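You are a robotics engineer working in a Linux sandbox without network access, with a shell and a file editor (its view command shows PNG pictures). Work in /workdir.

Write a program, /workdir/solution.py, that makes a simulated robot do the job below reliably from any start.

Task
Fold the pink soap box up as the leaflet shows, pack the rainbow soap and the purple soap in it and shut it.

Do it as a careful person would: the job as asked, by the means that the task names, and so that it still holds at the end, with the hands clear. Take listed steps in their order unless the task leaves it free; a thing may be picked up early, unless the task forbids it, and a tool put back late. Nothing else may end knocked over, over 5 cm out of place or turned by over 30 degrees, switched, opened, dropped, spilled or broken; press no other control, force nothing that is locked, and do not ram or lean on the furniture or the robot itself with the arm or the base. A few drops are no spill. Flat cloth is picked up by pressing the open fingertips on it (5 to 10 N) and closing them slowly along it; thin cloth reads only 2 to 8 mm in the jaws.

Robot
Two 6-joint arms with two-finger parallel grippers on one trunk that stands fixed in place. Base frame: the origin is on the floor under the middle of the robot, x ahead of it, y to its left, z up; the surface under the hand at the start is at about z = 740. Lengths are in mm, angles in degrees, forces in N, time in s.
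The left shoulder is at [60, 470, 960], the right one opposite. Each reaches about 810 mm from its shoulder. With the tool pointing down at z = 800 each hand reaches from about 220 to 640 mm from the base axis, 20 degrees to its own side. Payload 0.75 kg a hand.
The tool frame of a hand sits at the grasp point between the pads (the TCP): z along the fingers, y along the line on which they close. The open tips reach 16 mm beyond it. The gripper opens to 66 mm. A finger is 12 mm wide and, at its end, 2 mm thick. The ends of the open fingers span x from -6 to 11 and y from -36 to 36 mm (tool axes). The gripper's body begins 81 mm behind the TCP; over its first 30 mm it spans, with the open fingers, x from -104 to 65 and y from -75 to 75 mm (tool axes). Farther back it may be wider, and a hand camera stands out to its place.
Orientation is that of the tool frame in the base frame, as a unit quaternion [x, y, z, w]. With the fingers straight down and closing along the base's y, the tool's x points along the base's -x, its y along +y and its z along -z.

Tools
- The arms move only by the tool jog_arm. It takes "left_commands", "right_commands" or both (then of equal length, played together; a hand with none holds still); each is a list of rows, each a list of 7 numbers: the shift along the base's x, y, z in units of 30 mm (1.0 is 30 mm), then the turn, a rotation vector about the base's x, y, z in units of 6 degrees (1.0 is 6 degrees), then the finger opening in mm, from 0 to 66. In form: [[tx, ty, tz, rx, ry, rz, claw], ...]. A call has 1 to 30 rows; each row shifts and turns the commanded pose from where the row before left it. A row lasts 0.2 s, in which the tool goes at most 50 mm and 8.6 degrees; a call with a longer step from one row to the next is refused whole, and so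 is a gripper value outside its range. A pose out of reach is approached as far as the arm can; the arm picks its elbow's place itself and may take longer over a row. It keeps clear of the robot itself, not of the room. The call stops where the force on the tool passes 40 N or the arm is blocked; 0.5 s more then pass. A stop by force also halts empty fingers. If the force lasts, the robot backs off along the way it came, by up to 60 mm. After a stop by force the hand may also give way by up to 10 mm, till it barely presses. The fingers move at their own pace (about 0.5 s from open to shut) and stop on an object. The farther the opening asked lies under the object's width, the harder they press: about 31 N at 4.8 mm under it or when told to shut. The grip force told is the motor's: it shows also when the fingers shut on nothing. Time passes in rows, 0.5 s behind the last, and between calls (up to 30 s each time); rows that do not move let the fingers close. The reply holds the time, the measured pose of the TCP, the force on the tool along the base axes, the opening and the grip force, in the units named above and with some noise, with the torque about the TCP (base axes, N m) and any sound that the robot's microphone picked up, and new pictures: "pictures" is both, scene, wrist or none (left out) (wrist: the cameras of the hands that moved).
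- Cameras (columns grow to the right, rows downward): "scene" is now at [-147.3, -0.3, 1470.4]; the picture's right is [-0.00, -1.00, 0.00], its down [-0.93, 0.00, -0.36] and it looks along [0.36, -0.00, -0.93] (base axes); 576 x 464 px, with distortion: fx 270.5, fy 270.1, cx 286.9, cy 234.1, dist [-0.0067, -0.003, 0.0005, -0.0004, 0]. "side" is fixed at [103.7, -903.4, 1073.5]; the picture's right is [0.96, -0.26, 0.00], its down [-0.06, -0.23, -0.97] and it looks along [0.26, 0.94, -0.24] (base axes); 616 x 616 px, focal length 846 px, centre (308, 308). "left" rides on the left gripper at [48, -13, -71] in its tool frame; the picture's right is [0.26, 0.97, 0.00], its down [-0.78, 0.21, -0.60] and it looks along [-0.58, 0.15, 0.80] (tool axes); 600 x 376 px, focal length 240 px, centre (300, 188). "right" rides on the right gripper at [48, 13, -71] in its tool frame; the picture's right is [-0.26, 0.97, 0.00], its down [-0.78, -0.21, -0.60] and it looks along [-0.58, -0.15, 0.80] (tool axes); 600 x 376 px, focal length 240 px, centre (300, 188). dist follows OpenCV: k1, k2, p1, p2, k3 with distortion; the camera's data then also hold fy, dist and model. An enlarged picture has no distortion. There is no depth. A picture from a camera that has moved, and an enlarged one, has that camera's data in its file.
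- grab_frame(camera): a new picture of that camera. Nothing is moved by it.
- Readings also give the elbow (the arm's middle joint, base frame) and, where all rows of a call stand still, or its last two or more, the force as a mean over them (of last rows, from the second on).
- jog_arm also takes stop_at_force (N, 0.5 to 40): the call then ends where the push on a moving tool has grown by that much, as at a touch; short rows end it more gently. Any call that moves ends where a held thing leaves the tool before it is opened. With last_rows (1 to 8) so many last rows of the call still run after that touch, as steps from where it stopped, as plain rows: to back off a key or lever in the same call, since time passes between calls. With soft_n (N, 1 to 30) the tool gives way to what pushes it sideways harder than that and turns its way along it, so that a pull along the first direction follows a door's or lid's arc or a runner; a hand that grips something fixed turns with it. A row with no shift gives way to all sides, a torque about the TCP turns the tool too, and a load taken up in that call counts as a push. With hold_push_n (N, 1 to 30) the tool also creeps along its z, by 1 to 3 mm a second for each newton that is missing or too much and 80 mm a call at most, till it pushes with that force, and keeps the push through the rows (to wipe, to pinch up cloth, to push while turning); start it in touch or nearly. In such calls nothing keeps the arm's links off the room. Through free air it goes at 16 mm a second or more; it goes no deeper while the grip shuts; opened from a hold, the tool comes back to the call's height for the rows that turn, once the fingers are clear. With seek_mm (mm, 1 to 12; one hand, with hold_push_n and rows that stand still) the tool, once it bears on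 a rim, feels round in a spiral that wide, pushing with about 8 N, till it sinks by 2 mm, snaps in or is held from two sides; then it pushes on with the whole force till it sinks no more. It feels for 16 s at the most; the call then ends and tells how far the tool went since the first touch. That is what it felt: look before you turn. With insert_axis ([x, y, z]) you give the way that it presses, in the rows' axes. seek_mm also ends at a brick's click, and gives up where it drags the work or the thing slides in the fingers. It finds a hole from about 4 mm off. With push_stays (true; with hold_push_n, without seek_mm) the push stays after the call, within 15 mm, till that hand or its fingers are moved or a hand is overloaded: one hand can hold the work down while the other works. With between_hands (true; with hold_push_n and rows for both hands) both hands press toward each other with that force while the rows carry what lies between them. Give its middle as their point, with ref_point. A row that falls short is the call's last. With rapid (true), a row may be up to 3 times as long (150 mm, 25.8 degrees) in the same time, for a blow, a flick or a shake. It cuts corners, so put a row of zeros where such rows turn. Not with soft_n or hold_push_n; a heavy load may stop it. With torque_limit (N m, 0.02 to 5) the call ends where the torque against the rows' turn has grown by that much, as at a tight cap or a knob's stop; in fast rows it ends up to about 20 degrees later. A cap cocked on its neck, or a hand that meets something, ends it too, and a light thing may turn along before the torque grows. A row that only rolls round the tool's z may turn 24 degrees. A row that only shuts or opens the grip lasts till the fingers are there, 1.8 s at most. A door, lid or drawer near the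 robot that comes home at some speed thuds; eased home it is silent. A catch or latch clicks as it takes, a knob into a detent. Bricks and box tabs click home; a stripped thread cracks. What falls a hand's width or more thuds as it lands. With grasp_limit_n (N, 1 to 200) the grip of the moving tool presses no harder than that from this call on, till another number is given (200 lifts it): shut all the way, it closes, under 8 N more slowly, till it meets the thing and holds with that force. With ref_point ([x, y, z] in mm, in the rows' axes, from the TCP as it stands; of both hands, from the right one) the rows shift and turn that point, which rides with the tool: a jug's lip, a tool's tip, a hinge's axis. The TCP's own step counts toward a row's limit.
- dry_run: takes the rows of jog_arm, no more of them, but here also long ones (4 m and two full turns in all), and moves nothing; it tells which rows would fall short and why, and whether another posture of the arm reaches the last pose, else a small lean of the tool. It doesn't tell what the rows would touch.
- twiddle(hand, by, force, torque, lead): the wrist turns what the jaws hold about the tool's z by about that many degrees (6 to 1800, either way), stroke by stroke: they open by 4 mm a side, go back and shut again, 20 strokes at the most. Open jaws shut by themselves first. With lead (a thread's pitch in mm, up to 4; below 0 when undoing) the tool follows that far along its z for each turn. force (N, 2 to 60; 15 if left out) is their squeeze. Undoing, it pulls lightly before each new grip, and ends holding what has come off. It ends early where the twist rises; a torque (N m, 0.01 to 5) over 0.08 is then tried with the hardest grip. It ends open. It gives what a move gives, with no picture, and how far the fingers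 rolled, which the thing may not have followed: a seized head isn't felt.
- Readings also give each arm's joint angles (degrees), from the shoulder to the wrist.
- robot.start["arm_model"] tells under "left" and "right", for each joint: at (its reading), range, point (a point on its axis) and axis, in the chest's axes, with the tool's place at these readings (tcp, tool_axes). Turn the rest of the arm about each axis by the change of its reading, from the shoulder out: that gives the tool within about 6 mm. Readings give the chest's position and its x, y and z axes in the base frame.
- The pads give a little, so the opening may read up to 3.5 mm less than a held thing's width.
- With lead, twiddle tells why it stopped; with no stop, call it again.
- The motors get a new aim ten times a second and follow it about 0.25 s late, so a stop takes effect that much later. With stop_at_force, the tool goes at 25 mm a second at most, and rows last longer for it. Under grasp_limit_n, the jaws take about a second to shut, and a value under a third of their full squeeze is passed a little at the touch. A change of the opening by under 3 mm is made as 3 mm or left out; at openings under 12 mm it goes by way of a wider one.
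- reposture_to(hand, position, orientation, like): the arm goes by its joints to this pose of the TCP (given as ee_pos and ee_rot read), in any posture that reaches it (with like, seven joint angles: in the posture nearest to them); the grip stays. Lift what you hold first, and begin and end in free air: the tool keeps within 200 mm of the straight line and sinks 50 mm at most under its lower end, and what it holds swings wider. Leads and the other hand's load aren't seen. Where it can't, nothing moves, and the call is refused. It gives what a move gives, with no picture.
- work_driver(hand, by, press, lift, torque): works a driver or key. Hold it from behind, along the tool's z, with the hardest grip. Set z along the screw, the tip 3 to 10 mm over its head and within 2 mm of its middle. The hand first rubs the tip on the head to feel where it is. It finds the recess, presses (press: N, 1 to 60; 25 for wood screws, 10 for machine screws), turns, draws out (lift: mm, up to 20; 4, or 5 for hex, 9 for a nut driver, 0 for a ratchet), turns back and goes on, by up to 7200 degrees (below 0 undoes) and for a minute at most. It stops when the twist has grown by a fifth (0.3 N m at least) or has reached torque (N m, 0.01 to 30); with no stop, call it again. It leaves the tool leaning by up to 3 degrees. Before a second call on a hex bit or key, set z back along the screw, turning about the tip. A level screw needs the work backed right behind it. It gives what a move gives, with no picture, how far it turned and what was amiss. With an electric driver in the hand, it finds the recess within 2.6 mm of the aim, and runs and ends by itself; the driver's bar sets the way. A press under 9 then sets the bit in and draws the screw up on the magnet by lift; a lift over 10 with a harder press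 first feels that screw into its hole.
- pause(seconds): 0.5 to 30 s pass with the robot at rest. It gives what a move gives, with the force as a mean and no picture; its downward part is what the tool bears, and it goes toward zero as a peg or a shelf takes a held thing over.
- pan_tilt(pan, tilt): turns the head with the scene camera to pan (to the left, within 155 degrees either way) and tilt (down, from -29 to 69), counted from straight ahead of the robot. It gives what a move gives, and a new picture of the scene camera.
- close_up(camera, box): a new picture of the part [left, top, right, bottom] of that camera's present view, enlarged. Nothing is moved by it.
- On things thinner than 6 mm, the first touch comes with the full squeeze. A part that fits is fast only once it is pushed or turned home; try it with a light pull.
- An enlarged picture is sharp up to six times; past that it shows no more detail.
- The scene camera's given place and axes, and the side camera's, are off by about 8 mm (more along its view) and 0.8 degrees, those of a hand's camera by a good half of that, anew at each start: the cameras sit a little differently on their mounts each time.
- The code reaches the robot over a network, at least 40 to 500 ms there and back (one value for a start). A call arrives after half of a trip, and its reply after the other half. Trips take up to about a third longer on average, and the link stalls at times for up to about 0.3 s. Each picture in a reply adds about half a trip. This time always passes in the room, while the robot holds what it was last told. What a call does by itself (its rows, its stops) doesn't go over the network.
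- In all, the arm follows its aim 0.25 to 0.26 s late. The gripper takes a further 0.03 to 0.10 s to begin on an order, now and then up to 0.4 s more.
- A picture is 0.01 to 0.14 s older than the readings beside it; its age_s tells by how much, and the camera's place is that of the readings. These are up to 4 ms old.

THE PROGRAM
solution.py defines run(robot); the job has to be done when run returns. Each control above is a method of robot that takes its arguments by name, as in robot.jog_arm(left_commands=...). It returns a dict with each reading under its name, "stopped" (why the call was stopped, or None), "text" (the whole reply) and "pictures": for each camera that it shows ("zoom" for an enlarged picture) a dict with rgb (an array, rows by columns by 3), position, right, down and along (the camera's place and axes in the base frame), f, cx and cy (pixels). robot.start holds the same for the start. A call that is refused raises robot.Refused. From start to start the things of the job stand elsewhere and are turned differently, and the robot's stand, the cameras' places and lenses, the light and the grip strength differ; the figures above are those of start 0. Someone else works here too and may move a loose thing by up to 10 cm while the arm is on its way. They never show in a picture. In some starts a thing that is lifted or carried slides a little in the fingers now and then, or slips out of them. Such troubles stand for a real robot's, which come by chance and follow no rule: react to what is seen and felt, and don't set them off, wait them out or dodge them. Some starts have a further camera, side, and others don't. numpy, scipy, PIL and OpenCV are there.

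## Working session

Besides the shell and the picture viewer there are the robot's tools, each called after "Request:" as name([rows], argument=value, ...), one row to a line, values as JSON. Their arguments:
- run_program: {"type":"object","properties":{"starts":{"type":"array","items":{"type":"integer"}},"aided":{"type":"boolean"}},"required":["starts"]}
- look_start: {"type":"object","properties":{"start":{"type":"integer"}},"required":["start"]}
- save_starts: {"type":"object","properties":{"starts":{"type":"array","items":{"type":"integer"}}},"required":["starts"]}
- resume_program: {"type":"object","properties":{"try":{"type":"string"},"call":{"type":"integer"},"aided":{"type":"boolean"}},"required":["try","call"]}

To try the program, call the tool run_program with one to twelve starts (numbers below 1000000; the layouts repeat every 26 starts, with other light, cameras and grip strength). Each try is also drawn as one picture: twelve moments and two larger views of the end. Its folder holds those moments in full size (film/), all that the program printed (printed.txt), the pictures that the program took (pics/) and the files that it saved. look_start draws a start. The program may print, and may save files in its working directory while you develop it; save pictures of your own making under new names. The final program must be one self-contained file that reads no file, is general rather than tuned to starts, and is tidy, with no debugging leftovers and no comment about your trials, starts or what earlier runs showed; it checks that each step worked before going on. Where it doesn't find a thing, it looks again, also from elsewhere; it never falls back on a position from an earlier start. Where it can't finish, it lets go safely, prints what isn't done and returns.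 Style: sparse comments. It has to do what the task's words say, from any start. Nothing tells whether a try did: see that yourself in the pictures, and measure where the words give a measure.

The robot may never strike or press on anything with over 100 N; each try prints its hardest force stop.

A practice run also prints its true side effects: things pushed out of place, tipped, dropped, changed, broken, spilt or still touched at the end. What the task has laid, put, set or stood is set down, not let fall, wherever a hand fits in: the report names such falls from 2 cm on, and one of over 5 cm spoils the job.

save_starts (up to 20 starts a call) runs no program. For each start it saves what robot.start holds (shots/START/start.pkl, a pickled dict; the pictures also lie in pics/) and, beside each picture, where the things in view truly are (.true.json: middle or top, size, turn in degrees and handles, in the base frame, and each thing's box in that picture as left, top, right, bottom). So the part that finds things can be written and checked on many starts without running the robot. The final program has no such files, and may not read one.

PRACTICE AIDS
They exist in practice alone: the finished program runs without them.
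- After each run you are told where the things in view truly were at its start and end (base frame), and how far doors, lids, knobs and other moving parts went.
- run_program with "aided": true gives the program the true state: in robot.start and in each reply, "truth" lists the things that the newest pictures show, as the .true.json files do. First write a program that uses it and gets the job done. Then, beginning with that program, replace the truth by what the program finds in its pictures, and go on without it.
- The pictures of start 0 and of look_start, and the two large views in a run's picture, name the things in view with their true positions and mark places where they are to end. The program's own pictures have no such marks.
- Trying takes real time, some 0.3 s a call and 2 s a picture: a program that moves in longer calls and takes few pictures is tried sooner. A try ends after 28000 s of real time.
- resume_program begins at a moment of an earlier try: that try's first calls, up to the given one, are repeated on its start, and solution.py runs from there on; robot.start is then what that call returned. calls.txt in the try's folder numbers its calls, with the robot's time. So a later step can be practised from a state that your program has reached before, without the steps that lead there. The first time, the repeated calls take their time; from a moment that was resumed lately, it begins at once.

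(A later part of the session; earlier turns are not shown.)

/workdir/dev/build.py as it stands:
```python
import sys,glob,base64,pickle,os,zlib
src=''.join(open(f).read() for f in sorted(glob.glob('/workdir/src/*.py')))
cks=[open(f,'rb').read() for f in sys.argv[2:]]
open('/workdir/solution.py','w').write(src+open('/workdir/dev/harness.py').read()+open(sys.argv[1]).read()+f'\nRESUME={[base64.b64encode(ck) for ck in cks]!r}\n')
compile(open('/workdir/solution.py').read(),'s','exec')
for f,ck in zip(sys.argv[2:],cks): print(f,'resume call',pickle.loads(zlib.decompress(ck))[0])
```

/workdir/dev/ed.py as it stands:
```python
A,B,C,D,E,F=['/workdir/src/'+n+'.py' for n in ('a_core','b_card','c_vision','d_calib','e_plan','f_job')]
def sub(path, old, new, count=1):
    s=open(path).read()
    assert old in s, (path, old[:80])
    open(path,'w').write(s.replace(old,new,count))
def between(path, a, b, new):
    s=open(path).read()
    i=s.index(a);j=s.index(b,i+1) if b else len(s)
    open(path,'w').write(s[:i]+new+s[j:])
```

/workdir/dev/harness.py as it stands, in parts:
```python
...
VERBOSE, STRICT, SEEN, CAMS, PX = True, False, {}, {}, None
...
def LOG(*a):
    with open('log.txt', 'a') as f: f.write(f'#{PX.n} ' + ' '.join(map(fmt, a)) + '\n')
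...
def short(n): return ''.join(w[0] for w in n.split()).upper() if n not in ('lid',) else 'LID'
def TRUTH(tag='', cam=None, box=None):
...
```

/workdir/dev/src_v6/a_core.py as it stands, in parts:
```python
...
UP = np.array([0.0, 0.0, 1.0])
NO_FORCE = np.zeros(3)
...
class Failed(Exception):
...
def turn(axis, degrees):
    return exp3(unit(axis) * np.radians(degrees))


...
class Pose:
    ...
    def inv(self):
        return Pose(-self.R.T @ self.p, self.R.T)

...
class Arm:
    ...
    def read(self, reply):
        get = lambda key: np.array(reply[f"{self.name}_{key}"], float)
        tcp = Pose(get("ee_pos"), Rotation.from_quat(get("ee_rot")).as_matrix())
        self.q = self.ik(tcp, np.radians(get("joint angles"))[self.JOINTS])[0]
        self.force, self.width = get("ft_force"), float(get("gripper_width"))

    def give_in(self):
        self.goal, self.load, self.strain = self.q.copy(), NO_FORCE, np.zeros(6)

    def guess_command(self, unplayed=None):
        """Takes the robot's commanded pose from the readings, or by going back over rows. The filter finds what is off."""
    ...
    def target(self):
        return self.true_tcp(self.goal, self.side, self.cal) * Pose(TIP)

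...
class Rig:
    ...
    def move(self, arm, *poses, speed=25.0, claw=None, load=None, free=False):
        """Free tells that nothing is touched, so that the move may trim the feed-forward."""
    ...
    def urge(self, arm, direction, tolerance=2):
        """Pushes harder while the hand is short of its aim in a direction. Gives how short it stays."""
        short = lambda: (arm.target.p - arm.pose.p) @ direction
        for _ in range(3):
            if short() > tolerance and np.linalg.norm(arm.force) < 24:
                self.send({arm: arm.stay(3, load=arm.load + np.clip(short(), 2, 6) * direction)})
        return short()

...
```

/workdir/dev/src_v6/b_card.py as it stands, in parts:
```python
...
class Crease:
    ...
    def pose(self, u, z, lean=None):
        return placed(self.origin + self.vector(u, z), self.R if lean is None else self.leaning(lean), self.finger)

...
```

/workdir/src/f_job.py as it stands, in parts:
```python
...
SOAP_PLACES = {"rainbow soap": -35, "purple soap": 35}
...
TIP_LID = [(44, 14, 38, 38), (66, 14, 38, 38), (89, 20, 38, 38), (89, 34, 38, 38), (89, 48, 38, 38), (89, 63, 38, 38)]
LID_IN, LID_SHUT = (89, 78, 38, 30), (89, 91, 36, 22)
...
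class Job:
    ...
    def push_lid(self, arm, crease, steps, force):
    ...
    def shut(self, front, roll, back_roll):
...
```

Request:
resume_program(try="runs/085_start12", call=490, aided=true)

```text
start 12: the program ran to its end; ended at 1151 s after 62 calls; force stops 0; side effects: none; picture: runs/088_start12/film.png
truly, at the start (base frame, mm): pink soap box middle [365.0, 243.0, 741.0], turned 172.0 degrees; rainbow soap middle [546.0, -178.0, 758.0], turned 67.0 degrees; pink soap box inside top [365.0, 241.0, 743.0], turned 172.0 degrees; purple soap middle [460.0, -134.0, 758.0], turned 60.0 degrees; pink soap box lid flap middle [337.0, 50.0, 741.0], turned to 0.0 degrees (shut 90.0, open 0.0); soap board middle [503.0, -156.0, 743.0], turned 63.0 degrees; pink soap box lid middle [346.0, 110.0, 741.0], turned to -0.0 degrees (shut 90.0, open 0.0); pink soap box back wall middle [355.0, 174.0, 741.0], turned to -0.0 degrees (shut 90.0, open 0.0); pink soap box left lid wing middle [439.0, 94.0, 741.0], turned to 0.0 degrees (shut 90.0, open 0.0); pink soap box front wall middle [375.0, 312.0, 741.0], turned to -0.0 degrees (shut 90.0, open 0.0); pink soap box right side middle [262.0, 258.0, 741.0], turned to 0.0 degrees (shut 90.0, open 0.0); pink soap box right back ear middle [252.0, 190.0, 741.0], turned to 0.0 degrees (shut 90.0, open 0.0); pink soap box right lid wing middle [252.0, 121.0, 741.0], turned to 0.0 degrees (shut 90.0, open 0.0); pink soap box left side middle [469.0, 228.0, 741.0], turned to 0.0 degrees (shut 90.0, open 0.0); pink soap box left back ear middle [459.0, 160.0, 741.0], turned to 0.0 degrees (shut 90.0, open 0.0); pink soap box wall top middle [378.0, 333.0, 741.0], turned to -0.0 degrees (shut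 90.0, open 0.0)
truly, at the end (base frame, mm): pink soap box middle [378.0, 43.0, 741.0], turned -3.0 degrees; rainbow soap middle [344.0, 50.0, 755.0], turned 87.0 degrees; pink soap box inside top [378.0, 45.0, 743.0], turned -3.0 degrees; purple soap middle [411.0, 44.0, 755.0], turned 86.0 degrees; pink soap box lid middle [378.0, 51.0, 775.0], turned to 96.8 degrees (shut 90.0, open 0.0); pink soap box wall top middle [375.0, -5.0, 778.0], turned to 84.1 degrees (shut 90.0, open 0.0); pink soap box back wall middle [381.0, 96.0, 760.0], turned to 86.4 degrees (shut 90.0, open 0.0); pink soap box front wall middle [375.0, -8.0, 760.0], turned to 89.2 degrees (shut 90.0, open 0.0); pink soap box inner wall middle [375.0, -1.0, 761.0], turned to 95.6 degrees (shut 90.0, open 0.0); pink soap box lid flap middle [375.0, 3.0, 759.0], turned to 81.2 degrees (shut 90.0, open 0.0); pink soap box right back ear middle [446.0, 88.0, 759.0], turned to 90.0 degrees (shut 90.0, open 0.0); pink soap box left back ear middle [315.0, 96.0, 759.0], turned to 89.8 degrees (shut 90.0, open 0.0); pink soap box right lid wing middle [458.0, 44.0, 762.0], turned to 100.3 degrees (shut 90.0, open 0.0); pink soap box left lid wing middle [298.0, 54.0, 762.0], turned to 100.3 degrees (shut 90.0, open 0.0); pink soap box right side middle [464.0, 38.0, 760.0], turned to 89.8 degrees (shut 90.0, open 0.0); pink soap box left side middle [291.0, 49.0, 760.0], turned to 89.8 degrees (shut 90.0, open 0.0)
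truly, parts that move: pink soap box lid flap turns from 90 (shut) to 0 (open) degrees: 0 at the start, 0 to 108.6 on the way, 81.2 at the end; pink soap box lid turns from 90 (shut) to 0 (open) degrees: -0 at the start, -0 to 96.8 on the way, 96.8 at the end; pink soap box back wall turns from 90 (shut) to 0 (open) degrees: -0 at the start, -0 to 91 on the way, 86.4 at the end; pink soap box left lid wing turns from 90 (shut) to 0 (open) degrees: 0 at the start, 0 to 100.6 on the way, 100.3 at the end; pink soap box front wall turns from 90 (shut) to 0 (open) degrees: -0 at the start, -0 to 89.4 on the way, 89.2 at the end; pink soap box right side turns from 90 (shut) to 0 (open) degrees: 0 at the start, 0 to 89.8 on the way, 89.8 at the end; pink soap box right back ear turns from 90 (shut) to 0 (open) degrees: 0 at the start, 0 to 97 on the way, 90 at the end; pink soap box right lid wing turns from 90 (shut) to 0 (open) degrees: 0 at the start, 0 to 100.7 on the way, 100.3 at the end
```

```bash
cd /workdir && cut -c1-200 runs/088_start12/log.txt
```

```text
#466 locate left [[104 1.00] [104 1.00]] [1.6 5.4] {}  |  {BW:2.8} err [ 3.6 -0.9 -0.2] at [378.  43.  -4.   0.]
#467 LAG right [2.5 1.9 9. ]
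#468 locate right [[79 0.98] [86 0.98]] [ 1.9 -2.9] {}  |  err [ 5.5 -3.7 -0.1]
#473 lid [14 10 17 38] [ 1.2 -4.4  2.6] 28.4 |  {LF:62.3 LID:20.4 BW:8.0}
#475 lid [30 10 15 38] [-0.2 -6.2  2.4] 63.8 |  {LF:60.9 LID:29.8 BW:17.2}
#477 lid [50 10 13 38] [-1.3 -2.9  3.1] 63.8 |  {LID:31.6 BW:34.9}
#479 lid [70 10 12 38] [-0.5 -2.8  0.7] 63.8 |  {BW:56.1}
#481 lid [90 12 12 38] [-1.  -2.8 -0.2] 63.8 |  {LID:30.3 BW:78.3 RBE:88.1 LBE:88.2}
#483 lid [89 18 30 38] [-2.3 -3.3 -0.5] 63.8 |  {LID:27.8 BW:84.4}
#486 lid [44 14 38 38] [ 0.8 -0.4 -2.2] 64.1 |  {LID:14.1 BW:45.4 RBE:85.7 LBE:85.9}
#491 lid [66 14 38 38] [-0.9 -5.8  2.6] 63.8 |  {LID:16.8 BW:67.3 RBE:86.9 LBE:87.0}
#493 lid [89 20 38 38] [-3.7 -4.6 -1.2] 63.8 |  {LID:21.5 BW:90.5 LBE:89.8 RBE:89.8}
#495 lid [89 34 38 38] [-3.1 -3.9 -1.5] 63.8 |  {LID:34.8}
#497 lid [89 48 38 38] [-3.3 -4.2 -2.7] 63.8 |  {LID:49.9}
#499 lid [89 63 38 38] [-2.2 -1.8 -3.3] 63.8 |  {LID:63.9} at [379.  41.  -4.   0.]
#504 tuck [-58.5  59. ] [-1.3 -3.2 -3.3] | 
#506 tuck [-53.5  52.4] [-1.2 -3.3 -3.4] |  {LF:78.1}
#508 tuck [-46.8  48. ] [-1.  -3.4 -3.5] |  {LF:93.9}
#510 tuck [-40.   45.9] [-0.9 -3.4 -3.6] |  {LF:108}
#512 urged [-39.6  46. ] | 
#514 lid [89 78 38 30] [-4.3  1.9 -9.1] 64.1 |  {BW:85.7 LID:91.6 LF:86.7}
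#515 sink -9.1 [-36.5  47. ] [-3.2  5.   5.4] | 
#517 off [ -4.4   1.1 -10.2] | 
#520 lid [89 91 36 22] [-3.7  1.5 -2.8] 64.1 |  {BW:91.0 LBE:96.8 RBE:97.0 LF:85.8 WT:84.1 LS:89.7 RS:89.7}
#521 pressed -2.8 [-8.   8.4 15.4] | 
#526 final {LID:96.8 BW:86.4 IW:95.6 LF:81.2 RBE:90.0 LBE:89.8} at [378.  43.  -3.   0.]
#526 {LS:89.7 LBE:89.8 LFE:89.4 RS:89.7 RFE:89.4 RBE:90.0 IW:95.6 WT:84.1 FW:89.2 RLW:101 LLW:101 LF:81.2 BW:86.4 LID:96.8 T:1006}
#526 end t 1150 real 121
```

```bash
cd /workdir && cat > dev/shut4.py <<'EOF'
STRICT=True
def experiment(job):
    for a in job.rig.arms:
        a.read(PX.start); a.give_in(); a.guess_command(); a.claw=a.width
    job.packed=set(SOAP_PLACES)
    loc=job.locate
    def off(arm,*s):
        loc(arm,*s); d=OFF[arm.name]
        job.box=job.box*Pose(d[:3],turn(UP,d[3]))
    job.locate=off
    LOG(OFF)
    try:
        job.shut(job.rig.right,90,-90)
        PX.pause(seconds=5)
    finally:
        TRUTH("final","left"); LOG({short(n):v for n,v in SEEN.items() if isinstance(n,str)})
EOF
mk(){ (cat dev/shut4.py; echo "OFF=dict(left=$1,right=$2)") > /tmp/x.py; python3 dev/build.py /tmp/x.py runs/085_start12/ck_lid_flap.pkl; }; mk "(5,5,2,1)" "(-5,-4,2,-1)"
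```

```text
runs/085_start12/ck_lid_flap.pkl resume call 464
```

Request:
resume_program(try="runs/085_start12", call=490, aided=true)

```text
start 12: the program ran to its end; ended at 1142 s after 46 calls; force stops 0; side effects: none; picture: runs/089_start12/film.png
truly, at the start (base frame, mm): pink soap box middle [365.0, 243.0, 741.0], turned 172.0 degrees; rainbow soap middle [546.0, -178.0, 758.0], turned 67.0 degrees; pink soap box inside top [365.0, 241.0, 743.0], turned 172.0 degrees; purple soap middle [460.0, -134.0, 758.0], turned 60.0 degrees; pink soap box lid flap middle [337.0, 50.0, 741.0], turned to 0.0 degrees (shut 90.0, open 0.0); soap board middle [503.0, -156.0, 743.0], turned 63.0 degrees; pink soap box lid middle [346.0, 110.0, 741.0], turned to -0.0 degrees (shut 90.0, open 0.0); pink soap box back wall middle [355.0, 174.0, 741.0], turned to -0.0 degrees (shut 90.0, open 0.0); pink soap box left lid wing middle [439.0, 94.0, 741.0], turned to 0.0 degrees (shut 90.0, open 0.0); pink soap box front wall middle [375.0, 312.0, 741.0], turned to -0.0 degrees (shut 90.0, open 0.0); pink soap box right side middle [262.0, 258.0, 741.0], turned to 0.0 degrees (shut 90.0, open 0.0); pink soap box right back ear middle [252.0, 190.0, 741.0], turned to 0.0 degrees (shut 90.0, open 0.0); pink soap box right lid wing middle [252.0, 121.0, 741.0], turned to 0.0 degrees (shut 90.0, open 0.0); pink soap box left side middle [469.0, 228.0, 741.0], turned to 0.0 degrees (shut 90.0, open 0.0); pink soap box left back ear middle [459.0, 160.0, 741.0], turned to 0.0 degrees (shut 90.0, open 0.0); pink soap box wall top middle [378.0, 333.0, 741.0], turned to -0.0 degrees (shut 90.0, open 0.0)
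truly, at the end (base frame, mm): pink soap box middle [377.0, 42.0, 741.0], turned -4.0 degrees; rainbow soap middle [343.0, 49.0, 755.0], turned 86.0 degrees; pink soap box inside top [377.0, 44.0, 743.0], turned -4.0 degrees; purple soap middle [410.0, 42.0, 755.0], turned 85.0 degrees; pink soap box wall top middle [373.0, -6.0, 778.0], turned to 83.8 degrees (shut 90.0, open 0.0); pink soap box lid middle [378.0, 49.0, 775.0], turned to 96.6 degrees (shut 90.0, open 0.0); pink soap box back wall middle [381.0, 95.0, 760.0], turned to 86.4 degrees (shut 90.0, open 0.0); pink soap box front wall middle [373.0, -10.0, 760.0], turned to 89.2 degrees (shut 90.0, open 0.0); pink soap box inner wall middle [374.0, -3.0, 761.0], turned to 96.0 degrees (shut 90.0, open 0.0); pink soap box right back ear middle [446.0, 85.0, 759.0], turned to 90.0 degrees (shut 90.0, open 0.0); pink soap box lid flap middle [374.0, 2.0, 759.0], turned to 81.2 degrees (shut 90.0, open 0.0); pink soap box left back ear middle [315.0, 95.0, 759.0], turned to 89.8 degrees (shut 90.0, open 0.0); pink soap box right lid wing middle [457.0, 42.0, 762.0], turned to 100.3 degrees (shut 90.0, open 0.0); pink soap box right side middle [463.0, 36.0, 760.0], turned to 89.7 degrees (shut 90.0, open 0.0); pink soap box left lid wing middle [298.0, 54.0, 762.0], turned to 100.4 degrees (shut 90.0, open 0.0); pink soap box left side middle [291.0, 49.0, 760.0], turned to 89.7 degrees (shut 90.0, open 0.0)
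truly, parts that move: pink soap box lid flap turns from 90 (shut) to 0 (open) degrees: 0 at the start, 0 to 96.3 on the way, 81.2 at the end; pink soap box lid turns from 90 (shut) to 0 (open) degrees: -0 at the start, -0 to 96.6 on the way, 96.6 at the end; pink soap box back wall turns from 90 (shut) to 0 (open) degrees: -0 at the start, -0 to 90.7 on the way, 86.4 at the end; pink soap box left lid wing turns from 90 (shut) to 0 (open) degrees: 0 at the start, 0 to 100.6 on the way, 100.4 at the end; pink soap box front wall turns from 90 (shut) to 0 (open) degrees: -0 at the start, -0 to 89.3 on the way, 89.2 at the end; pink soap box right side turns from 90 (shut) to 0 (open) degrees: 0 at the start, 0 to 89.7 on the way, 89.7 at the end; pink soap box right back ear turns from 90 (shut) to 0 (open) degrees: 0 at the start, 0 to 96.4 on the way, 90 at the end; pink soap box right lid wing turns from 90 (shut) to 0 (open) degrees: 0 at the start, 0 to 100.7 on the way, 100.3 at the end
```

```bash
cd /workdir && mk(){ (cat dev/shut4.py; echo "OFF=dict(left=$1,right=$2)") > /tmp/x.py; python3 dev/build.py /tmp/x.py runs/085_start12/ck_lid_flap.pkl; }; mk "(-5,-5,-2,1)" "(5,4,-2,-1)"; cut -c1-200 runs/089_start12/log.txt
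```

```text
runs/085_start12/ck_lid_flap.pkl resume call 464
#464 {left:[5 5 2 1] right:[-5 -4 2 -1]}
#466 locate left [[105 1.00] [103 1.00]] [1.5 5.5] {}  |  {BW:2.8} err [ 3.5 -0.7 -0.3] at [378.  43.  -4.   0.]
#467 LAG right [0.1 0.8 8.4]
#468 locate right [[88 0.99] [83 0.99]] [-2.5 -7.4] {}  |  err [ 6.4 -3.5 -0.2]
#474 lid [89 18 30 38] [-3.3 -4.   0.3] 64.1 |  {LID:27.9 BW:81.1 LBE:88.5 RBE:88.5}
#477 lid [44 14 38 38] [ 1.  -0.1 -0.5] 64.1 |  {LID:13.1 BW:43.1 LBE:85.9 RBE:85.7}
#483 lid [89 63 38 38] [-2.1 -3.4 -0. ] 64.4 |  {LID:55.9 BW:90.7 RBE:90.1 LBE:90.1} at [378.  38.  -4.   0.]
#488 tuck [-58.4  59.7] [-1.6 -4.4 -0.9] |  {LID:56.9}
#490 tuck [-52.4  52.8] [-1.4 -4.7 -1.1] |  {LF:62.0}
#492 tuck [-47.4  46.3] [-1.  -4.6 -1.1] |  {LF:78.9}
#494 tuck [-42.6  43.1] [-0.8 -4.3 -1.1] |  {LF:90.1}
#496 urged [-42.   43.5] |  {LF:91.5}
#498 lid [89 78 38 30] [-3.2  0.9 -5.4] 64.4 |  {BW:87.0 LID:85.9 RBE:89.1 LBE:89.1} at [378.  40.  -5.   0.]
#499 sink -5.4 [-40.5  41.3] [-2.3  3.6  6.1] |  {LF:90.4}
#501 off [-4.2  1.8 -9.4] |  {BW:85.3 LID:89.3 LF:87.8}
#504 lid [89 91 36 22] [-4.1  1.6 -4.4] 64.4 |  {BW:90.5 LID:92.7 RBE:96.4 LBE:96.2 LF:85.8 WT:83.3 RS:89.6 LS:89.6}
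#505 pressed -4.4 [-7.4  6.8 12.2] | 
#510 final {LID:96.6 BW:86.4 IW:96.0 RBE:90.0 LF:81.2 LBE:89.8} at [377.  42.  -4.   0.]
#510 {LS:89.6 LBE:89.8 LFE:89.4 RS:89.6 RFE:89.4 RBE:90.0 IW:96.0 WT:83.3 FW:89.2 RLW:101 LLW:101 LF:81.2 BW:86.4 LID:96.6 T:1006}
#510 end t 1142 real 103
```

Request:
resume_program(try="runs/085_start12", call=490, aided=true)

```text
start 12: the program ran to its end; ended at 1162 s after 79 calls; force stops 0; side effects: soap box back is still touched; soap box lid is still touched; picture: runs/090_start12/film.png
truly, at the start (base frame, mm): pink soap box middle [365.0, 243.0, 741.0], turned 172.0 degrees; rainbow soap middle [546.0, -178.0, 758.0], turned 67.0 degrees; pink soap box inside top [365.0, 241.0, 743.0], turned 172.0 degrees; purple soap middle [460.0, -134.0, 758.0], turned 60.0 degrees; pink soap box lid flap middle [337.0, 50.0, 741.0], turned to 0.0 degrees (shut 90.0, open 0.0); soap board middle [503.0, -156.0, 743.0], turned 63.0 degrees; pink soap box lid middle [346.0, 110.0, 741.0], turned to -0.0 degrees (shut 90.0, open 0.0); pink soap box back wall middle [355.0, 174.0, 741.0], turned to -0.0 degrees (shut 90.0, open 0.0); pink soap box left lid wing middle [439.0, 94.0, 741.0], turned to 0.0 degrees (shut 90.0, open 0.0); pink soap box front wall middle [375.0, 312.0, 741.0], turned to -0.0 degrees (shut 90.0, open 0.0); pink soap box right side middle [262.0, 258.0, 741.0], turned to 0.0 degrees (shut 90.0, open 0.0); pink soap box right back ear middle [252.0, 190.0, 741.0], turned to 0.0 degrees (shut 90.0, open 0.0); pink soap box right lid wing middle [252.0, 121.0, 741.0], turned to 0.0 degrees (shut 90.0, open 0.0); pink soap box left side middle [469.0, 228.0, 741.0], turned to 0.0 degrees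 (shut 90.0, open 0.0); pink soap box left back ear middle [459.0, 160.0, 741.0], turned to 0.0 degrees (shut 90.0, open 0.0); pink soap box wall top middle [378.0, 333.0, 741.0], turned to -0.0 degrees (shut 90.0, open 0.0)
truly, at the end (base frame, mm): pink soap box middle [383.0, 37.0, 741.0], turned -2.0 degrees; rainbow soap middle [349.0, 44.0, 755.0], turned 88.0 degrees; purple soap middle [416.0, 38.0, 755.0], turned 87.0 degrees; pink soap box lid middle [384.0, 52.0, 798.0], turned to 70.6 degrees (shut 90.0, open 0.0); pink soap box lid flap middle [382.0, 1.0, 810.0], turned to 71.0 degrees (shut 90.0, open 0.0); pink soap box wall top middle [381.0, -12.0, 778.0], turned to 82.0 degrees (shut 90.0, open 0.0); pink soap box back wall middle [385.0, 91.0, 760.0], turned to 82.3 degrees (shut 90.0, open 0.0); pink soap box front wall middle [381.0, -15.0, 760.0], turned to 89.2 degrees (shut 90.0, open 0.0); pink soap box inner wall middle [381.0, -8.0, 761.0], turned to 96.8 degrees (shut 90.0, open 0.0); pink soap box left back ear middle [319.0, 88.0, 760.0], turned to 88.6 degrees (shut 90.0, open 0.0); pink soap box left lid wing middle [304.0, 48.0, 788.0], turned to 99.7 degrees (shut 90.0, open 0.0); pink soap box right back ear middle [452.0, 83.0, 760.0], turned to 88.6 degrees (shut 90.0, open 0.0); pink soap box right lid wing middle [463.0, 41.0, 788.0], turned to 99.8 degrees (shut 90.0, open 0.0); pink soap box left side middle [296.0, 41.0, 760.0], turned to 88.3 degrees (shut 90.0, open 0.0); pink soap box right side middle [470.0, 33.0, 760.0], turned to 88.1 degrees (shut 90.0, open 0.0); soap board middle [503.0, -156.0, 743.0], turned 63.0 degrees
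truly, parts that move: pink soap box lid flap turns from 90 (shut) to 0 (open) degrees: 0 at the start, 0 to 121.3 on the way, 71 at the end; pink soap box lid turns from 90 (shut) to 0 (open) degrees: -0 at the start, -0 to 79 on the way, 70.6 at the end; pink soap box back wall turns from 90 (shut) to 0 (open) degrees: -0 at the start, -0 to 90.7 on the way, 82.3 at the end; pink soap box left lid wing turns from 90 (shut) to 0 (open) degrees: 0 at the start, 0 to 100.6 on the way, 99.7 at the end; pink soap box front wall turns from 90 (shut) to 0 (open) degrees: -0 at the start, -0 to 89.4 on the way, 89.2 at the end; pink soap box right side turns from 90 (shut) to 0 (open) degrees: 0 at the start, 0 to 88.1 on the way, 88.1 at the end; pink soap box right back ear turns from 90 (shut) to 0 (open) degrees: 0 at the start, 0 to 91.1 on the way, 88.6 at the end; pink soap box right lid wing turns from 90 (shut) to 0 (open) degrees: 0 at the start, 0 to 100.7 on the way, 99.8 at the end
EXC ['measuring', 'left side', 'right side', 'front wall', 'right lid wing', 'left lid wing', 'lid flap']
```

```bash
cd /workdir && cut -c1-200 runs/090_start12/log.txt
```

```text
#464 {left:[-5 -5 -2 1] right:[5 4 -2 -1]}
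#466 locate left [[102 1.00] [102 1.00]] [1.5 5.5] {}  |  {BW:2.8} err [ 3.5 -0.8 -0.3] at [378.  43.  -4.   0.]
#467 LAG right [2.9 2.7 9.6]
#468 locate right [[75 0.99] [81 0.99]] [7.6 2.2] {}  |  err [ 5.7 -3.2  0.1]
#474 lid [89 18 30 38] [-4.8 -3.3  0.3] 63.5 |  {LID:30.0 BW:85.3 RBE:88.9 LBE:89.0} at [379.  41.  -4.   0.]
#477 lid [44 14 38 38] [ 1.1 -0.3 -1.1] 63.5 |  {LID:15.6 BW:45.3 RBE:85.7 LBE:85.9}
#483 lid [89 63 38 38] [0.6 2.9 0.5] 64.1 |  {LID:63.1 BW:90.7 LBE:91.1 RBE:91.1} at [381.  42.  -3.   0.]
#488 tuck [-62.8  55.8] [-0.3 -2.  -0.6] |  {LF:72.5} at [380.  36.  -4.   0.]
#490 tuck [-55.7  50.1] [-0.1 -2.3 -0.4] |  {LF:92.2}
#492 tuck [-47.4  47.1] [-0.1 -2.4 -0.4] |  {LF:109 LBE:90.0 RBE:90.0}
#494 tuck [-42.3  46.2] [ 0.2 -2.  -0.7] |  {LF:119 LID:65.7 BW:89.2}
#496 urged [-42.   46.2] | 
#498 lid [89 78 38 30] [1.6 0.2 7. ] 63.5 |  {LF:111 LID:71.9}
#499 sink 7.0 [-47.   36.7] [-7.8 15.2 21. ] | 
#501 lid [89 63 38 38] [ 0.1  1.2 -2.5] 63.8 |  {LF:113 LID:77.3 BW:81.7 LBE:88.6 RBE:88.5}
#503 off [-0.   0.4  1.8] |  {LF:67.4 LID:69.3 BW:83.6}
#507 tuck [-58.9  58.9] [-0.1  0.4  2.5] |  {LF:69.0}
#509 tuck [-52.3  52.7] [-0.2  0.4  2.7] |  {LF:87.7}
#511 tuck [-45.8  49.8] [-0.3  0.5  2.8] |  {LF:102}
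#513 tuck [-36.4  48.3] [-0.3  0.7  2.9] |  {LF:120 BW:82.2}
#515 urged [-35.3  48.6] |  {LF:121}
#517 lid [89 78 38 30] [2.9 1.7 8.1] 63.5 |  {LF:112 LID:78.9} at [383.  35.  -3.   0.]
#518 sink 8.1 [-42.5  38.3] [-7.5 16.5 21.9] | 
#520 lid [89 63 38 38] [ 0.3  2.6 -2.7] 63.8 |  {LF:113} at [381.  39.  -2.   0.]
#522 off [0.1 1.3 2. ] |  {LID:70.2 LF:70.0} at [381.  37.  -2.   0.]
#526 tuck [-57.4  59.2] [-0.1  1.2  2.5] | 
#528 tuck [-52.   53.7] [-0.3  1.1  2.7] |  {LF:87.3}
#530 tuck [-44.8  50.6] [-0.4  1.2  2.8] |  {LF:102}
#532 tuck [-33.5  48.4] [0.3 2.4 2.6] |  {LF:121 LID:73.0 BW:79.6}
#534 urged [-32.6  48.7] | 
#536 lid [89 78 38 30] [4.8 3.2 8.9] 63.5 |  {LF:112 LID:78.7 BW:82.1 LLW:99.8 RLW:99.8} at [386.  37.  -1.   0.]
#537 sink 8.9 [-40.3  37. ] [-8.9 18.8 23.3] | 
#539 lid [89 63 38 38] [ 2.7  4.1 -2.2] 64.4 |  at [384.  41.  -2.   0.]
#541 off [1.7 1.6 2. ] |  {LID:70.7 LF:71.0} at [383.  37.  -2.   0.]
#543 final
#543 {LS:88.0 LBE:88.6 LFE:89.4 RS:88.2 RFE:89.4 RBE:88.5 IW:97.2 WT:81.4 FW:89.2 RLW:99.8 LLW:99.8 LF:71.0 BW:82.1 LID:70.7 T:1006}
#543 Traceback (most recent call last):
  File "solution.py", line 2034, in run
    experiment(job)
    ~~~~~~~~~~^^^^^
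  File "solution.py", line 2055, in experiment
    job.shut(job.rig.right,90,-90)
    ~~~~~~~~^^^^^^^^^^^^^^^^^^^^^^
  File "solution.py", line 1828, in shut
    self.tuck(front, back, crease, roll)
    ~~~~~~~~~^^^^^^^^^^^^^^^^^^^^^^^^^^^
  File "solution.py", line 1813, in tuck
    raise Failed("the flap doesn't go in")
<run_path>.Failed: the flap doesn't go in

#543 end t 1161 real 180
```

```bash
cd /workdir && cat > /tmp/e1.py <<'EOF'
exec(open('dev/ed.py').read())
between(F,'            self.push_lid(back, crease, [TIP_LID[-1], LID_IN], 12)','        raise Failed("the flap doesn\'t go in")','''            self.push_lid(back, crease, [TIP_LID[-1], LID_IN], 10)
            short = rig.urge(back, -UP, 3)
            LOG("sink", short, self.box.inv()(front.pose.p)[1:], back.force); TRUTH("", front.name)  #DEV
            rig.move(front, at(-52, 48), speed=2, load=NO_FORCE)
            rig.move(front, at(-66, 52), speed=5)
            LOG("off", self.box.R.T @ (back.pose.p - back.target.p)); TRUTH("", front.name)  #DEV
            if rig.urge(back, -UP, 1) < 1:
                return
            self.push_lid(back, crease, [LID_IN, TIP_LID[-1]], 2)
''')
EOF
python3 /tmp/e1.py; mk(){ (cat dev/shut4.py; echo "OFF=dict(left=$1,right=$2)") > /tmp/x.py; python3 dev/build.py /tmp/x.py runs/085_start12/ck_lid_flap.pkl; }; mk "(-5,-5,-2,1)" "(5,4,-2,-1)"
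```

```text
runs/085_start12/ck_lid_flap.pkl resume call 464
```

Request:
resume_program(try="runs/085_start12", call=490, aided=true)

```text
start 12: the program ran to its end; ended at 1144 s after 47 calls; force stops 0; side effects: none; picture: runs/091_start12/film.png
truly, at the start (base frame, mm): pink soap box middle [365.0, 243.0, 741.0], turned 172.0 degrees; rainbow soap middle [546.0, -178.0, 758.0], turned 67.0 degrees; pink soap box inside top [365.0, 241.0, 743.0], turned 172.0 degrees; purple soap middle [460.0, -134.0, 758.0], turned 60.0 degrees; pink soap box lid flap middle [337.0, 50.0, 741.0], turned to 0.0 degrees (shut 90.0, open 0.0); soap board middle [503.0, -156.0, 743.0], turned 63.0 degrees; pink soap box lid middle [346.0, 110.0, 741.0], turned to -0.0 degrees (shut 90.0, open 0.0); pink soap box back wall middle [355.0, 174.0, 741.0], turned to -0.0 degrees (shut 90.0, open 0.0); pink soap box left lid wing middle [439.0, 94.0, 741.0], turned to 0.0 degrees (shut 90.0, open 0.0); pink soap box front wall middle [375.0, 312.0, 741.0], turned to -0.0 degrees (shut 90.0, open 0.0); pink soap box right side middle [262.0, 258.0, 741.0], turned to 0.0 degrees (shut 90.0, open 0.0); pink soap box right back ear middle [252.0, 190.0, 741.0], turned to 0.0 degrees (shut 90.0, open 0.0); pink soap box right lid wing middle [252.0, 121.0, 741.0], turned to 0.0 degrees (shut 90.0, open 0.0); pink soap box left side middle [469.0, 228.0, 741.0], turned to 0.0 degrees (shut 90.0, open 0.0); pink soap box left back ear middle [459.0, 160.0, 741.0], turned to 0.0 degrees (shut 90.0, open 0.0); pink soap box wall top middle [378.0, 333.0, 741.0], turned to -0.0 degrees (shut 90.0, open 0.0)
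truly, at the end (base frame, mm): pink soap box middle [377.0, 41.0, 741.0], turned -6.0 degrees; rainbow soap middle [343.0, 50.0, 755.0], turned 84.0 degrees; pink soap box inside top [377.0, 43.0, 743.0], turned -6.0 degrees; purple soap middle [410.0, 41.0, 755.0], turned 84.0 degrees; pink soap box wall top middle [372.0, -7.0, 778.0], turned to 82.0 degrees (shut 90.0, open 0.0); pink soap box lid middle [377.0, 49.0, 775.0], turned to 97.0 degrees (shut 90.0, open 0.0); pink soap box back wall middle [382.0, 94.0, 760.0], turned to 86.4 degrees (shut 90.0, open 0.0); pink soap box front wall middle [372.0, -10.0, 760.0], turned to 89.2 degrees (shut 90.0, open 0.0); pink soap box inner wall middle [372.0, -3.0, 761.0], turned to 96.8 degrees (shut 90.0, open 0.0); pink soap box lid flap middle [373.0, 2.0, 758.0], turned to 82.0 degrees (shut 90.0, open 0.0); pink soap box left back ear middle [316.0, 96.0, 759.0], turned to 89.2 degrees (shut 90.0, open 0.0); pink soap box right back ear middle [447.0, 83.0, 759.0], turned to 89.2 degrees (shut 90.0, open 0.0); pink soap box left lid wing middle [298.0, 55.0, 762.0], turned to 100.5 degrees (shut 90.0, open 0.0); pink soap box right lid wing middle [457.0, 39.0, 762.0], turned to 100.5 degrees (shut 90.0, open 0.0); pink soap box left side middle [291.0, 50.0, 760.0], turned to 90.0 degrees (shut 90.0, open 0.0); pink soap box right side middle [463.0, 33.0, 760.0], turned to 90.0 degrees (shut 90.0, open 0.0)
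truly, parts that move: pink soap box lid flap turns from 90 (shut) to 0 (open) degrees: 0 at the start, 0 to 117.7 on the way, 82 at the end; pink soap box lid turns from 90 (shut) to 0 (open) degrees: -0 at the start, -0 to 97 on the way, 97 at the end; pink soap box back wall turns from 90 (shut) to 0 (open) degrees: -0 at the start, -0 to 91.1 on the way, 86.4 at the end; pink soap box left lid wing turns from 90 (shut) to 0 (open) degrees: 0 at the start, 0 to 100.6 on the way, 100.5 at the end; pink soap box front wall turns from 90 (shut) to 0 (open) degrees: -0 at the start, -0 to 89.5 on the way, 89.2 at the end; pink soap box right side turns from 90 (shut) to 0 (open) degrees: 0 at the start, 0 to 90 on the way, 90 at the end; pink soap box right back ear turns from 90 (shut) to 0 (open) degrees: 0 at the start, 0 to 97.1 on the way, 89.2 at the end; pink soap box right lid wing turns from 90 (shut) to 0 (open) degrees: 0 at the start, 0 to 100.7 on the way, 100.5 at the end
```

```bash
cd /workdir && cut -c1-200 runs/091_start12/log.txt | tail -n +8; mk(){ (cat dev/shut4.py; echo "OFF=dict(left=$1,right=$2)") > /tmp/x.py; python3 dev/build.py /tmp/x.py runs/085_start12/ck_lid_flap.pkl; }; mk "(0,7,-2,0)" "(0,-7,2,0)"; sed -i 's/^TUCK = .*/TUCK = [(-59, 59, 1, 0), (-54, 54, 3, -2), (-50, 50, 4, -2), (-47, 47, 4, -1)]/' solution.py
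```

```text
#488 tuck [-63.3  55.1] [ 0.  -3.1 -1.4] |  {LF:73.2 LID:64.2} at [380.  35.  -3.   0.]
#490 tuck [-55.7  49.4] [ 0.1 -3.2 -1.4] |  {LF:94.1 LBE:90.1 RBE:90.1}
#492 tuck [-48.1  46.5] [ 0.2 -3.3 -1.5] |  {LF:109}
#494 tuck [-42.8  45.6] [ 0.5 -2.7 -1.6] |  {LF:118 LID:66.9 BW:88.8}
#496 urged [-42.4  45.6] | 
#498 lid [89 78 38 30] [3.2 0.1 6.9] 64.4 |  {LF:111 LID:72.6} at [383.  35.  -3.   0.]
#499 sink 6.9 [-46.7  36.9] [-8.1 15.8 21.5] | 
#502 off [-2.8 -0.1 -7.4] |  {BW:86.0 LID:91.5 LF:86.8} at [379.  37.  -4.   0.]
#505 lid [89 91 36 22] [-2.4  0.  -1.9] 64.7 |  {BW:91.1 LID:93.0 LBE:96.7 RBE:97.1 LS:89.9 RS:89.9}
#506 pressed -1.9 [-7.8  8.6 18.2] | 
#511 final {LID:97.0 BW:86.4 LF:82.0 LBE:89.2 RBE:89.2} at [377.  41.  -6.   0.]
#511 {LS:89.9 LBE:89.2 LFE:89.4 RS:89.9 RFE:89.4 RBE:89.2 IW:97.2 WT:81.4 FW:89.2 RLW:101 LLW:101 LF:82.0 BW:86.4 LID:97.0 T:1006}
#511 end t 1143 real 170
runs/085_start12/ck_lid_flap.pkl resume call 464
```

Request:
resume_program(try="runs/085_start12", call=490, aided=true)

```text
start 12: the program ran to its end; ended at 1166 s after 71 calls; force stops 0; side effects: soap box flap is still touched; picture: runs/092_start12/film.png
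truly, at the start (base frame, mm): pink soap box middle [365.0, 243.0, 741.0], turned 172.0 degrees; rainbow soap middle [546.0, -178.0, 758.0], turned 67.0 degrees; pink soap box inside top [365.0, 241.0, 743.0], turned 172.0 degrees; purple soap middle [460.0, -134.0, 758.0], turned 60.0 degrees; pink soap box lid flap middle [337.0, 50.0, 741.0], turned to 0.0 degrees (shut 90.0, open 0.0); soap board middle [503.0, -156.0, 743.0], turned 63.0 degrees; pink soap box lid middle [346.0, 110.0, 741.0], turned to -0.0 degrees (shut 90.0, open 0.0); pink soap box back wall middle [355.0, 174.0, 741.0], turned to -0.0 degrees (shut 90.0, open 0.0); pink soap box left lid wing middle [439.0, 94.0, 741.0], turned to 0.0 degrees (shut 90.0, open 0.0); pink soap box front wall middle [375.0, 312.0, 741.0], turned to -0.0 degrees (shut 90.0, open 0.0); pink soap box right side middle [262.0, 258.0, 741.0], turned to 0.0 degrees (shut 90.0, open 0.0); pink soap box right back ear middle [252.0, 190.0, 741.0], turned to 0.0 degrees (shut 90.0, open 0.0); pink soap box right lid wing middle [252.0, 121.0, 741.0], turned to 0.0 degrees (shut 90.0, open 0.0); pink soap box left side middle [469.0, 228.0, 741.0], turned to 0.0 degrees (shut 90.0, open 0.0); pink soap box left back ear middle [459.0, 160.0, 741.0], turned to 0.0 degrees (shut 90.0, open 0.0); pink soap box wall top middle [378.0, 333.0, 741.0], turned to -0.0 degrees (shut 90.0, open 0.0)
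truly, at the end (base frame, mm): pink soap box middle [380.0, 30.0, 741.0], turned -4.0 degrees; rainbow soap middle [346.0, 37.0, 755.0], turned 86.0 degrees; pink soap box inside top [380.0, 32.0, 743.0], turned -4.0 degrees; purple soap middle [413.0, 30.0, 755.0], turned 86.0 degrees; pink soap box lid flap middle [381.0, 51.0, 866.0], turned to 26.6 degrees (shut 90.0, open 0.0); pink soap box lid middle [383.0, 81.0, 815.0], turned to 54.7 degrees (shut 90.0, open 0.0); pink soap box wall top middle [376.0, -18.0, 778.0], turned to 82.7 degrees (shut 90.0, open 0.0); pink soap box right lid wing middle [462.0, 63.0, 812.0], turned to 100.0 degrees (shut 90.0, open 0.0); pink soap box left lid wing middle [303.0, 74.0, 812.0], turned to 100.0 degrees (shut 90.0, open 0.0); pink soap box back wall middle [384.0, 91.0, 757.0], turned to 59.5 degrees (shut 90.0, open 0.0); pink soap box front wall middle [376.0, -22.0, 760.0], turned to 89.2 degrees (shut 90.0, open 0.0); pink soap box inner wall middle [376.0, -15.0, 761.0], turned to 96.0 degrees (shut 90.0, open 0.0); pink soap box right back ear middle [449.0, 75.0, 760.0], turned to 86.0 degrees (shut 90.0, open 0.0); pink soap box left back ear middle [317.0, 84.0, 760.0], turned to 86.1 degrees (shut 90.0, open 0.0); pink soap box right side middle [466.0, 24.0, 760.0], turned to 88.3 degrees (shut 90.0, open 0.0); pink soap box left side middle [293.0, 36.0, 760.0], turned to 88.3 degrees (shut 90.0, open 0.0)
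truly, parts that move: pink soap box lid flap turns from 90 (shut) to 0 (open) degrees: 0 at the start, 0 to 95.4 on the way, 26.6 at the end; pink soap box lid turns from 90 (shut) to 0 (open) degrees: -0 at the start, -0 to 89.5 on the way, 54.7 at the end; pink soap box back wall turns from 90 (shut) to 0 (open) degrees: -0 at the start, -0 to 91.1 on the way, 59.5 at the end; pink soap box left lid wing turns from 90 (shut) to 0 (open) degrees: 0 at the start, 0 to 100.6 on the way, 100 at the end; pink soap box front wall turns from 90 (shut) to 0 (open) degrees: -0 at the start, -0 to 89.2 on the way, 89.2 at the end; pink soap box right side turns from 90 (shut) to 0 (open) degrees: 0 at the start, 0 to 88.3 on the way, 88.3 at the end; pink soap box right back ear turns from 90 (shut) to 0 (open) degrees: 0 at the start, 0 to 96.8 on the way, 86 at the end; pink soap box right lid wing turns from 90 (shut) to 0 (open) degrees: 0 at the start, 0 to 100.7 on the way, 100 at the end
```

```bash
cd /workdir && cut -c1-200 runs/092_start12/log.txt | tail -n +8
```

```text
#488 tuck [-60.   57.9] [-1.6 -5.3 -2.6] | 
#490 tuck [-53.7  51.3] [-1.6 -5.3 -2.8] |  {LF:66.9}
#492 tuck [-49.   46.2] [-1.5 -5.2 -2.9] |  {LF:80.7}
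#494 tuck [-47.   44.7] [-1.4 -5.1 -2.9] |  {LF:85.7 LID:60.1}
#496 urged [-46.2  45. ] |  {LF:88.0}
#498 lid [89 78 38 30] [ 0.9 -3.3  4.2] 64.7 |  {LF:93.6 LID:72.4} at [379.  34.  -3.   0.]
#500 sink 1.8 [-46.4  41.2] [-2.6  7.6 18.2] | 
#503 off [ 0.6 -2.9  1.8] | 
#507 lid [89 63 38 38] [ 0.6 -0.8 -0.8] 64.1 |  {BW:85.4 WT:82.6 LF:61.2 LID:61.6 IW:96.2 RBE:88.9 LBE:89.0}
#511 tuck [-57.8  59.8] [ 0.2  0.2 -0.1] | 
#513 tuck [-51.7  52.4] [0.1 0.3 0.1] | 
#515 tuck [-47.3  49.5] [0.  0.4 0.2] |  {LF:65.0 LID:60.5}
#517 tuck [-44.4  46.9] [0.2 0.7 0.4] |  {LF:73.1 BW:84.4}
#519 urged [-41.7  49.1] |  {LF:76.3 BW:83.0} at [381.  33.  -3.   0.]
#521 lid [89 78 38 30] [ 5.3 -1.4 12.2] 64.4 |  {LF:89.5 BW:90.7 LID:56.7 RBE:90.1 LBE:90.1} at [384.  30.  -3.   0.]
#522 sink 12.2 [-47.6  40.6] [-9.4 16.7 25.5] | 
#525 off [ 1.2 -1.1 -2.9] |  {LF:6.6 BW:84.2 LID:85.3 LBE:88.8 RBE:88.8} at [381.  31.  -4.   0.]
#528 lid [89 91 36 22] [-1.2 -1.3  3.6] 64.4 |  {BW:91.0 LID:86.3 LBE:94.0 RBE:96.7 LF:11.0}
#530 pressed 3.6 [-3.9  7.1 22.8] | 
#535 final {LF:26.6 LID:54.7 RLW:100 BW:59.5 RBE:86.0 LBE:86.1}
#535 {LS:88.0 LBE:86.1 LFE:89.4 RS:88.2 RFE:89.4 RBE:86.0 IW:96.2 WT:82.6 FW:89.2 RLW:100 LLW:101 LF:26.6 BW:59.5 LID:54.7 T:1006}
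#535 end t 1165 real 209
```

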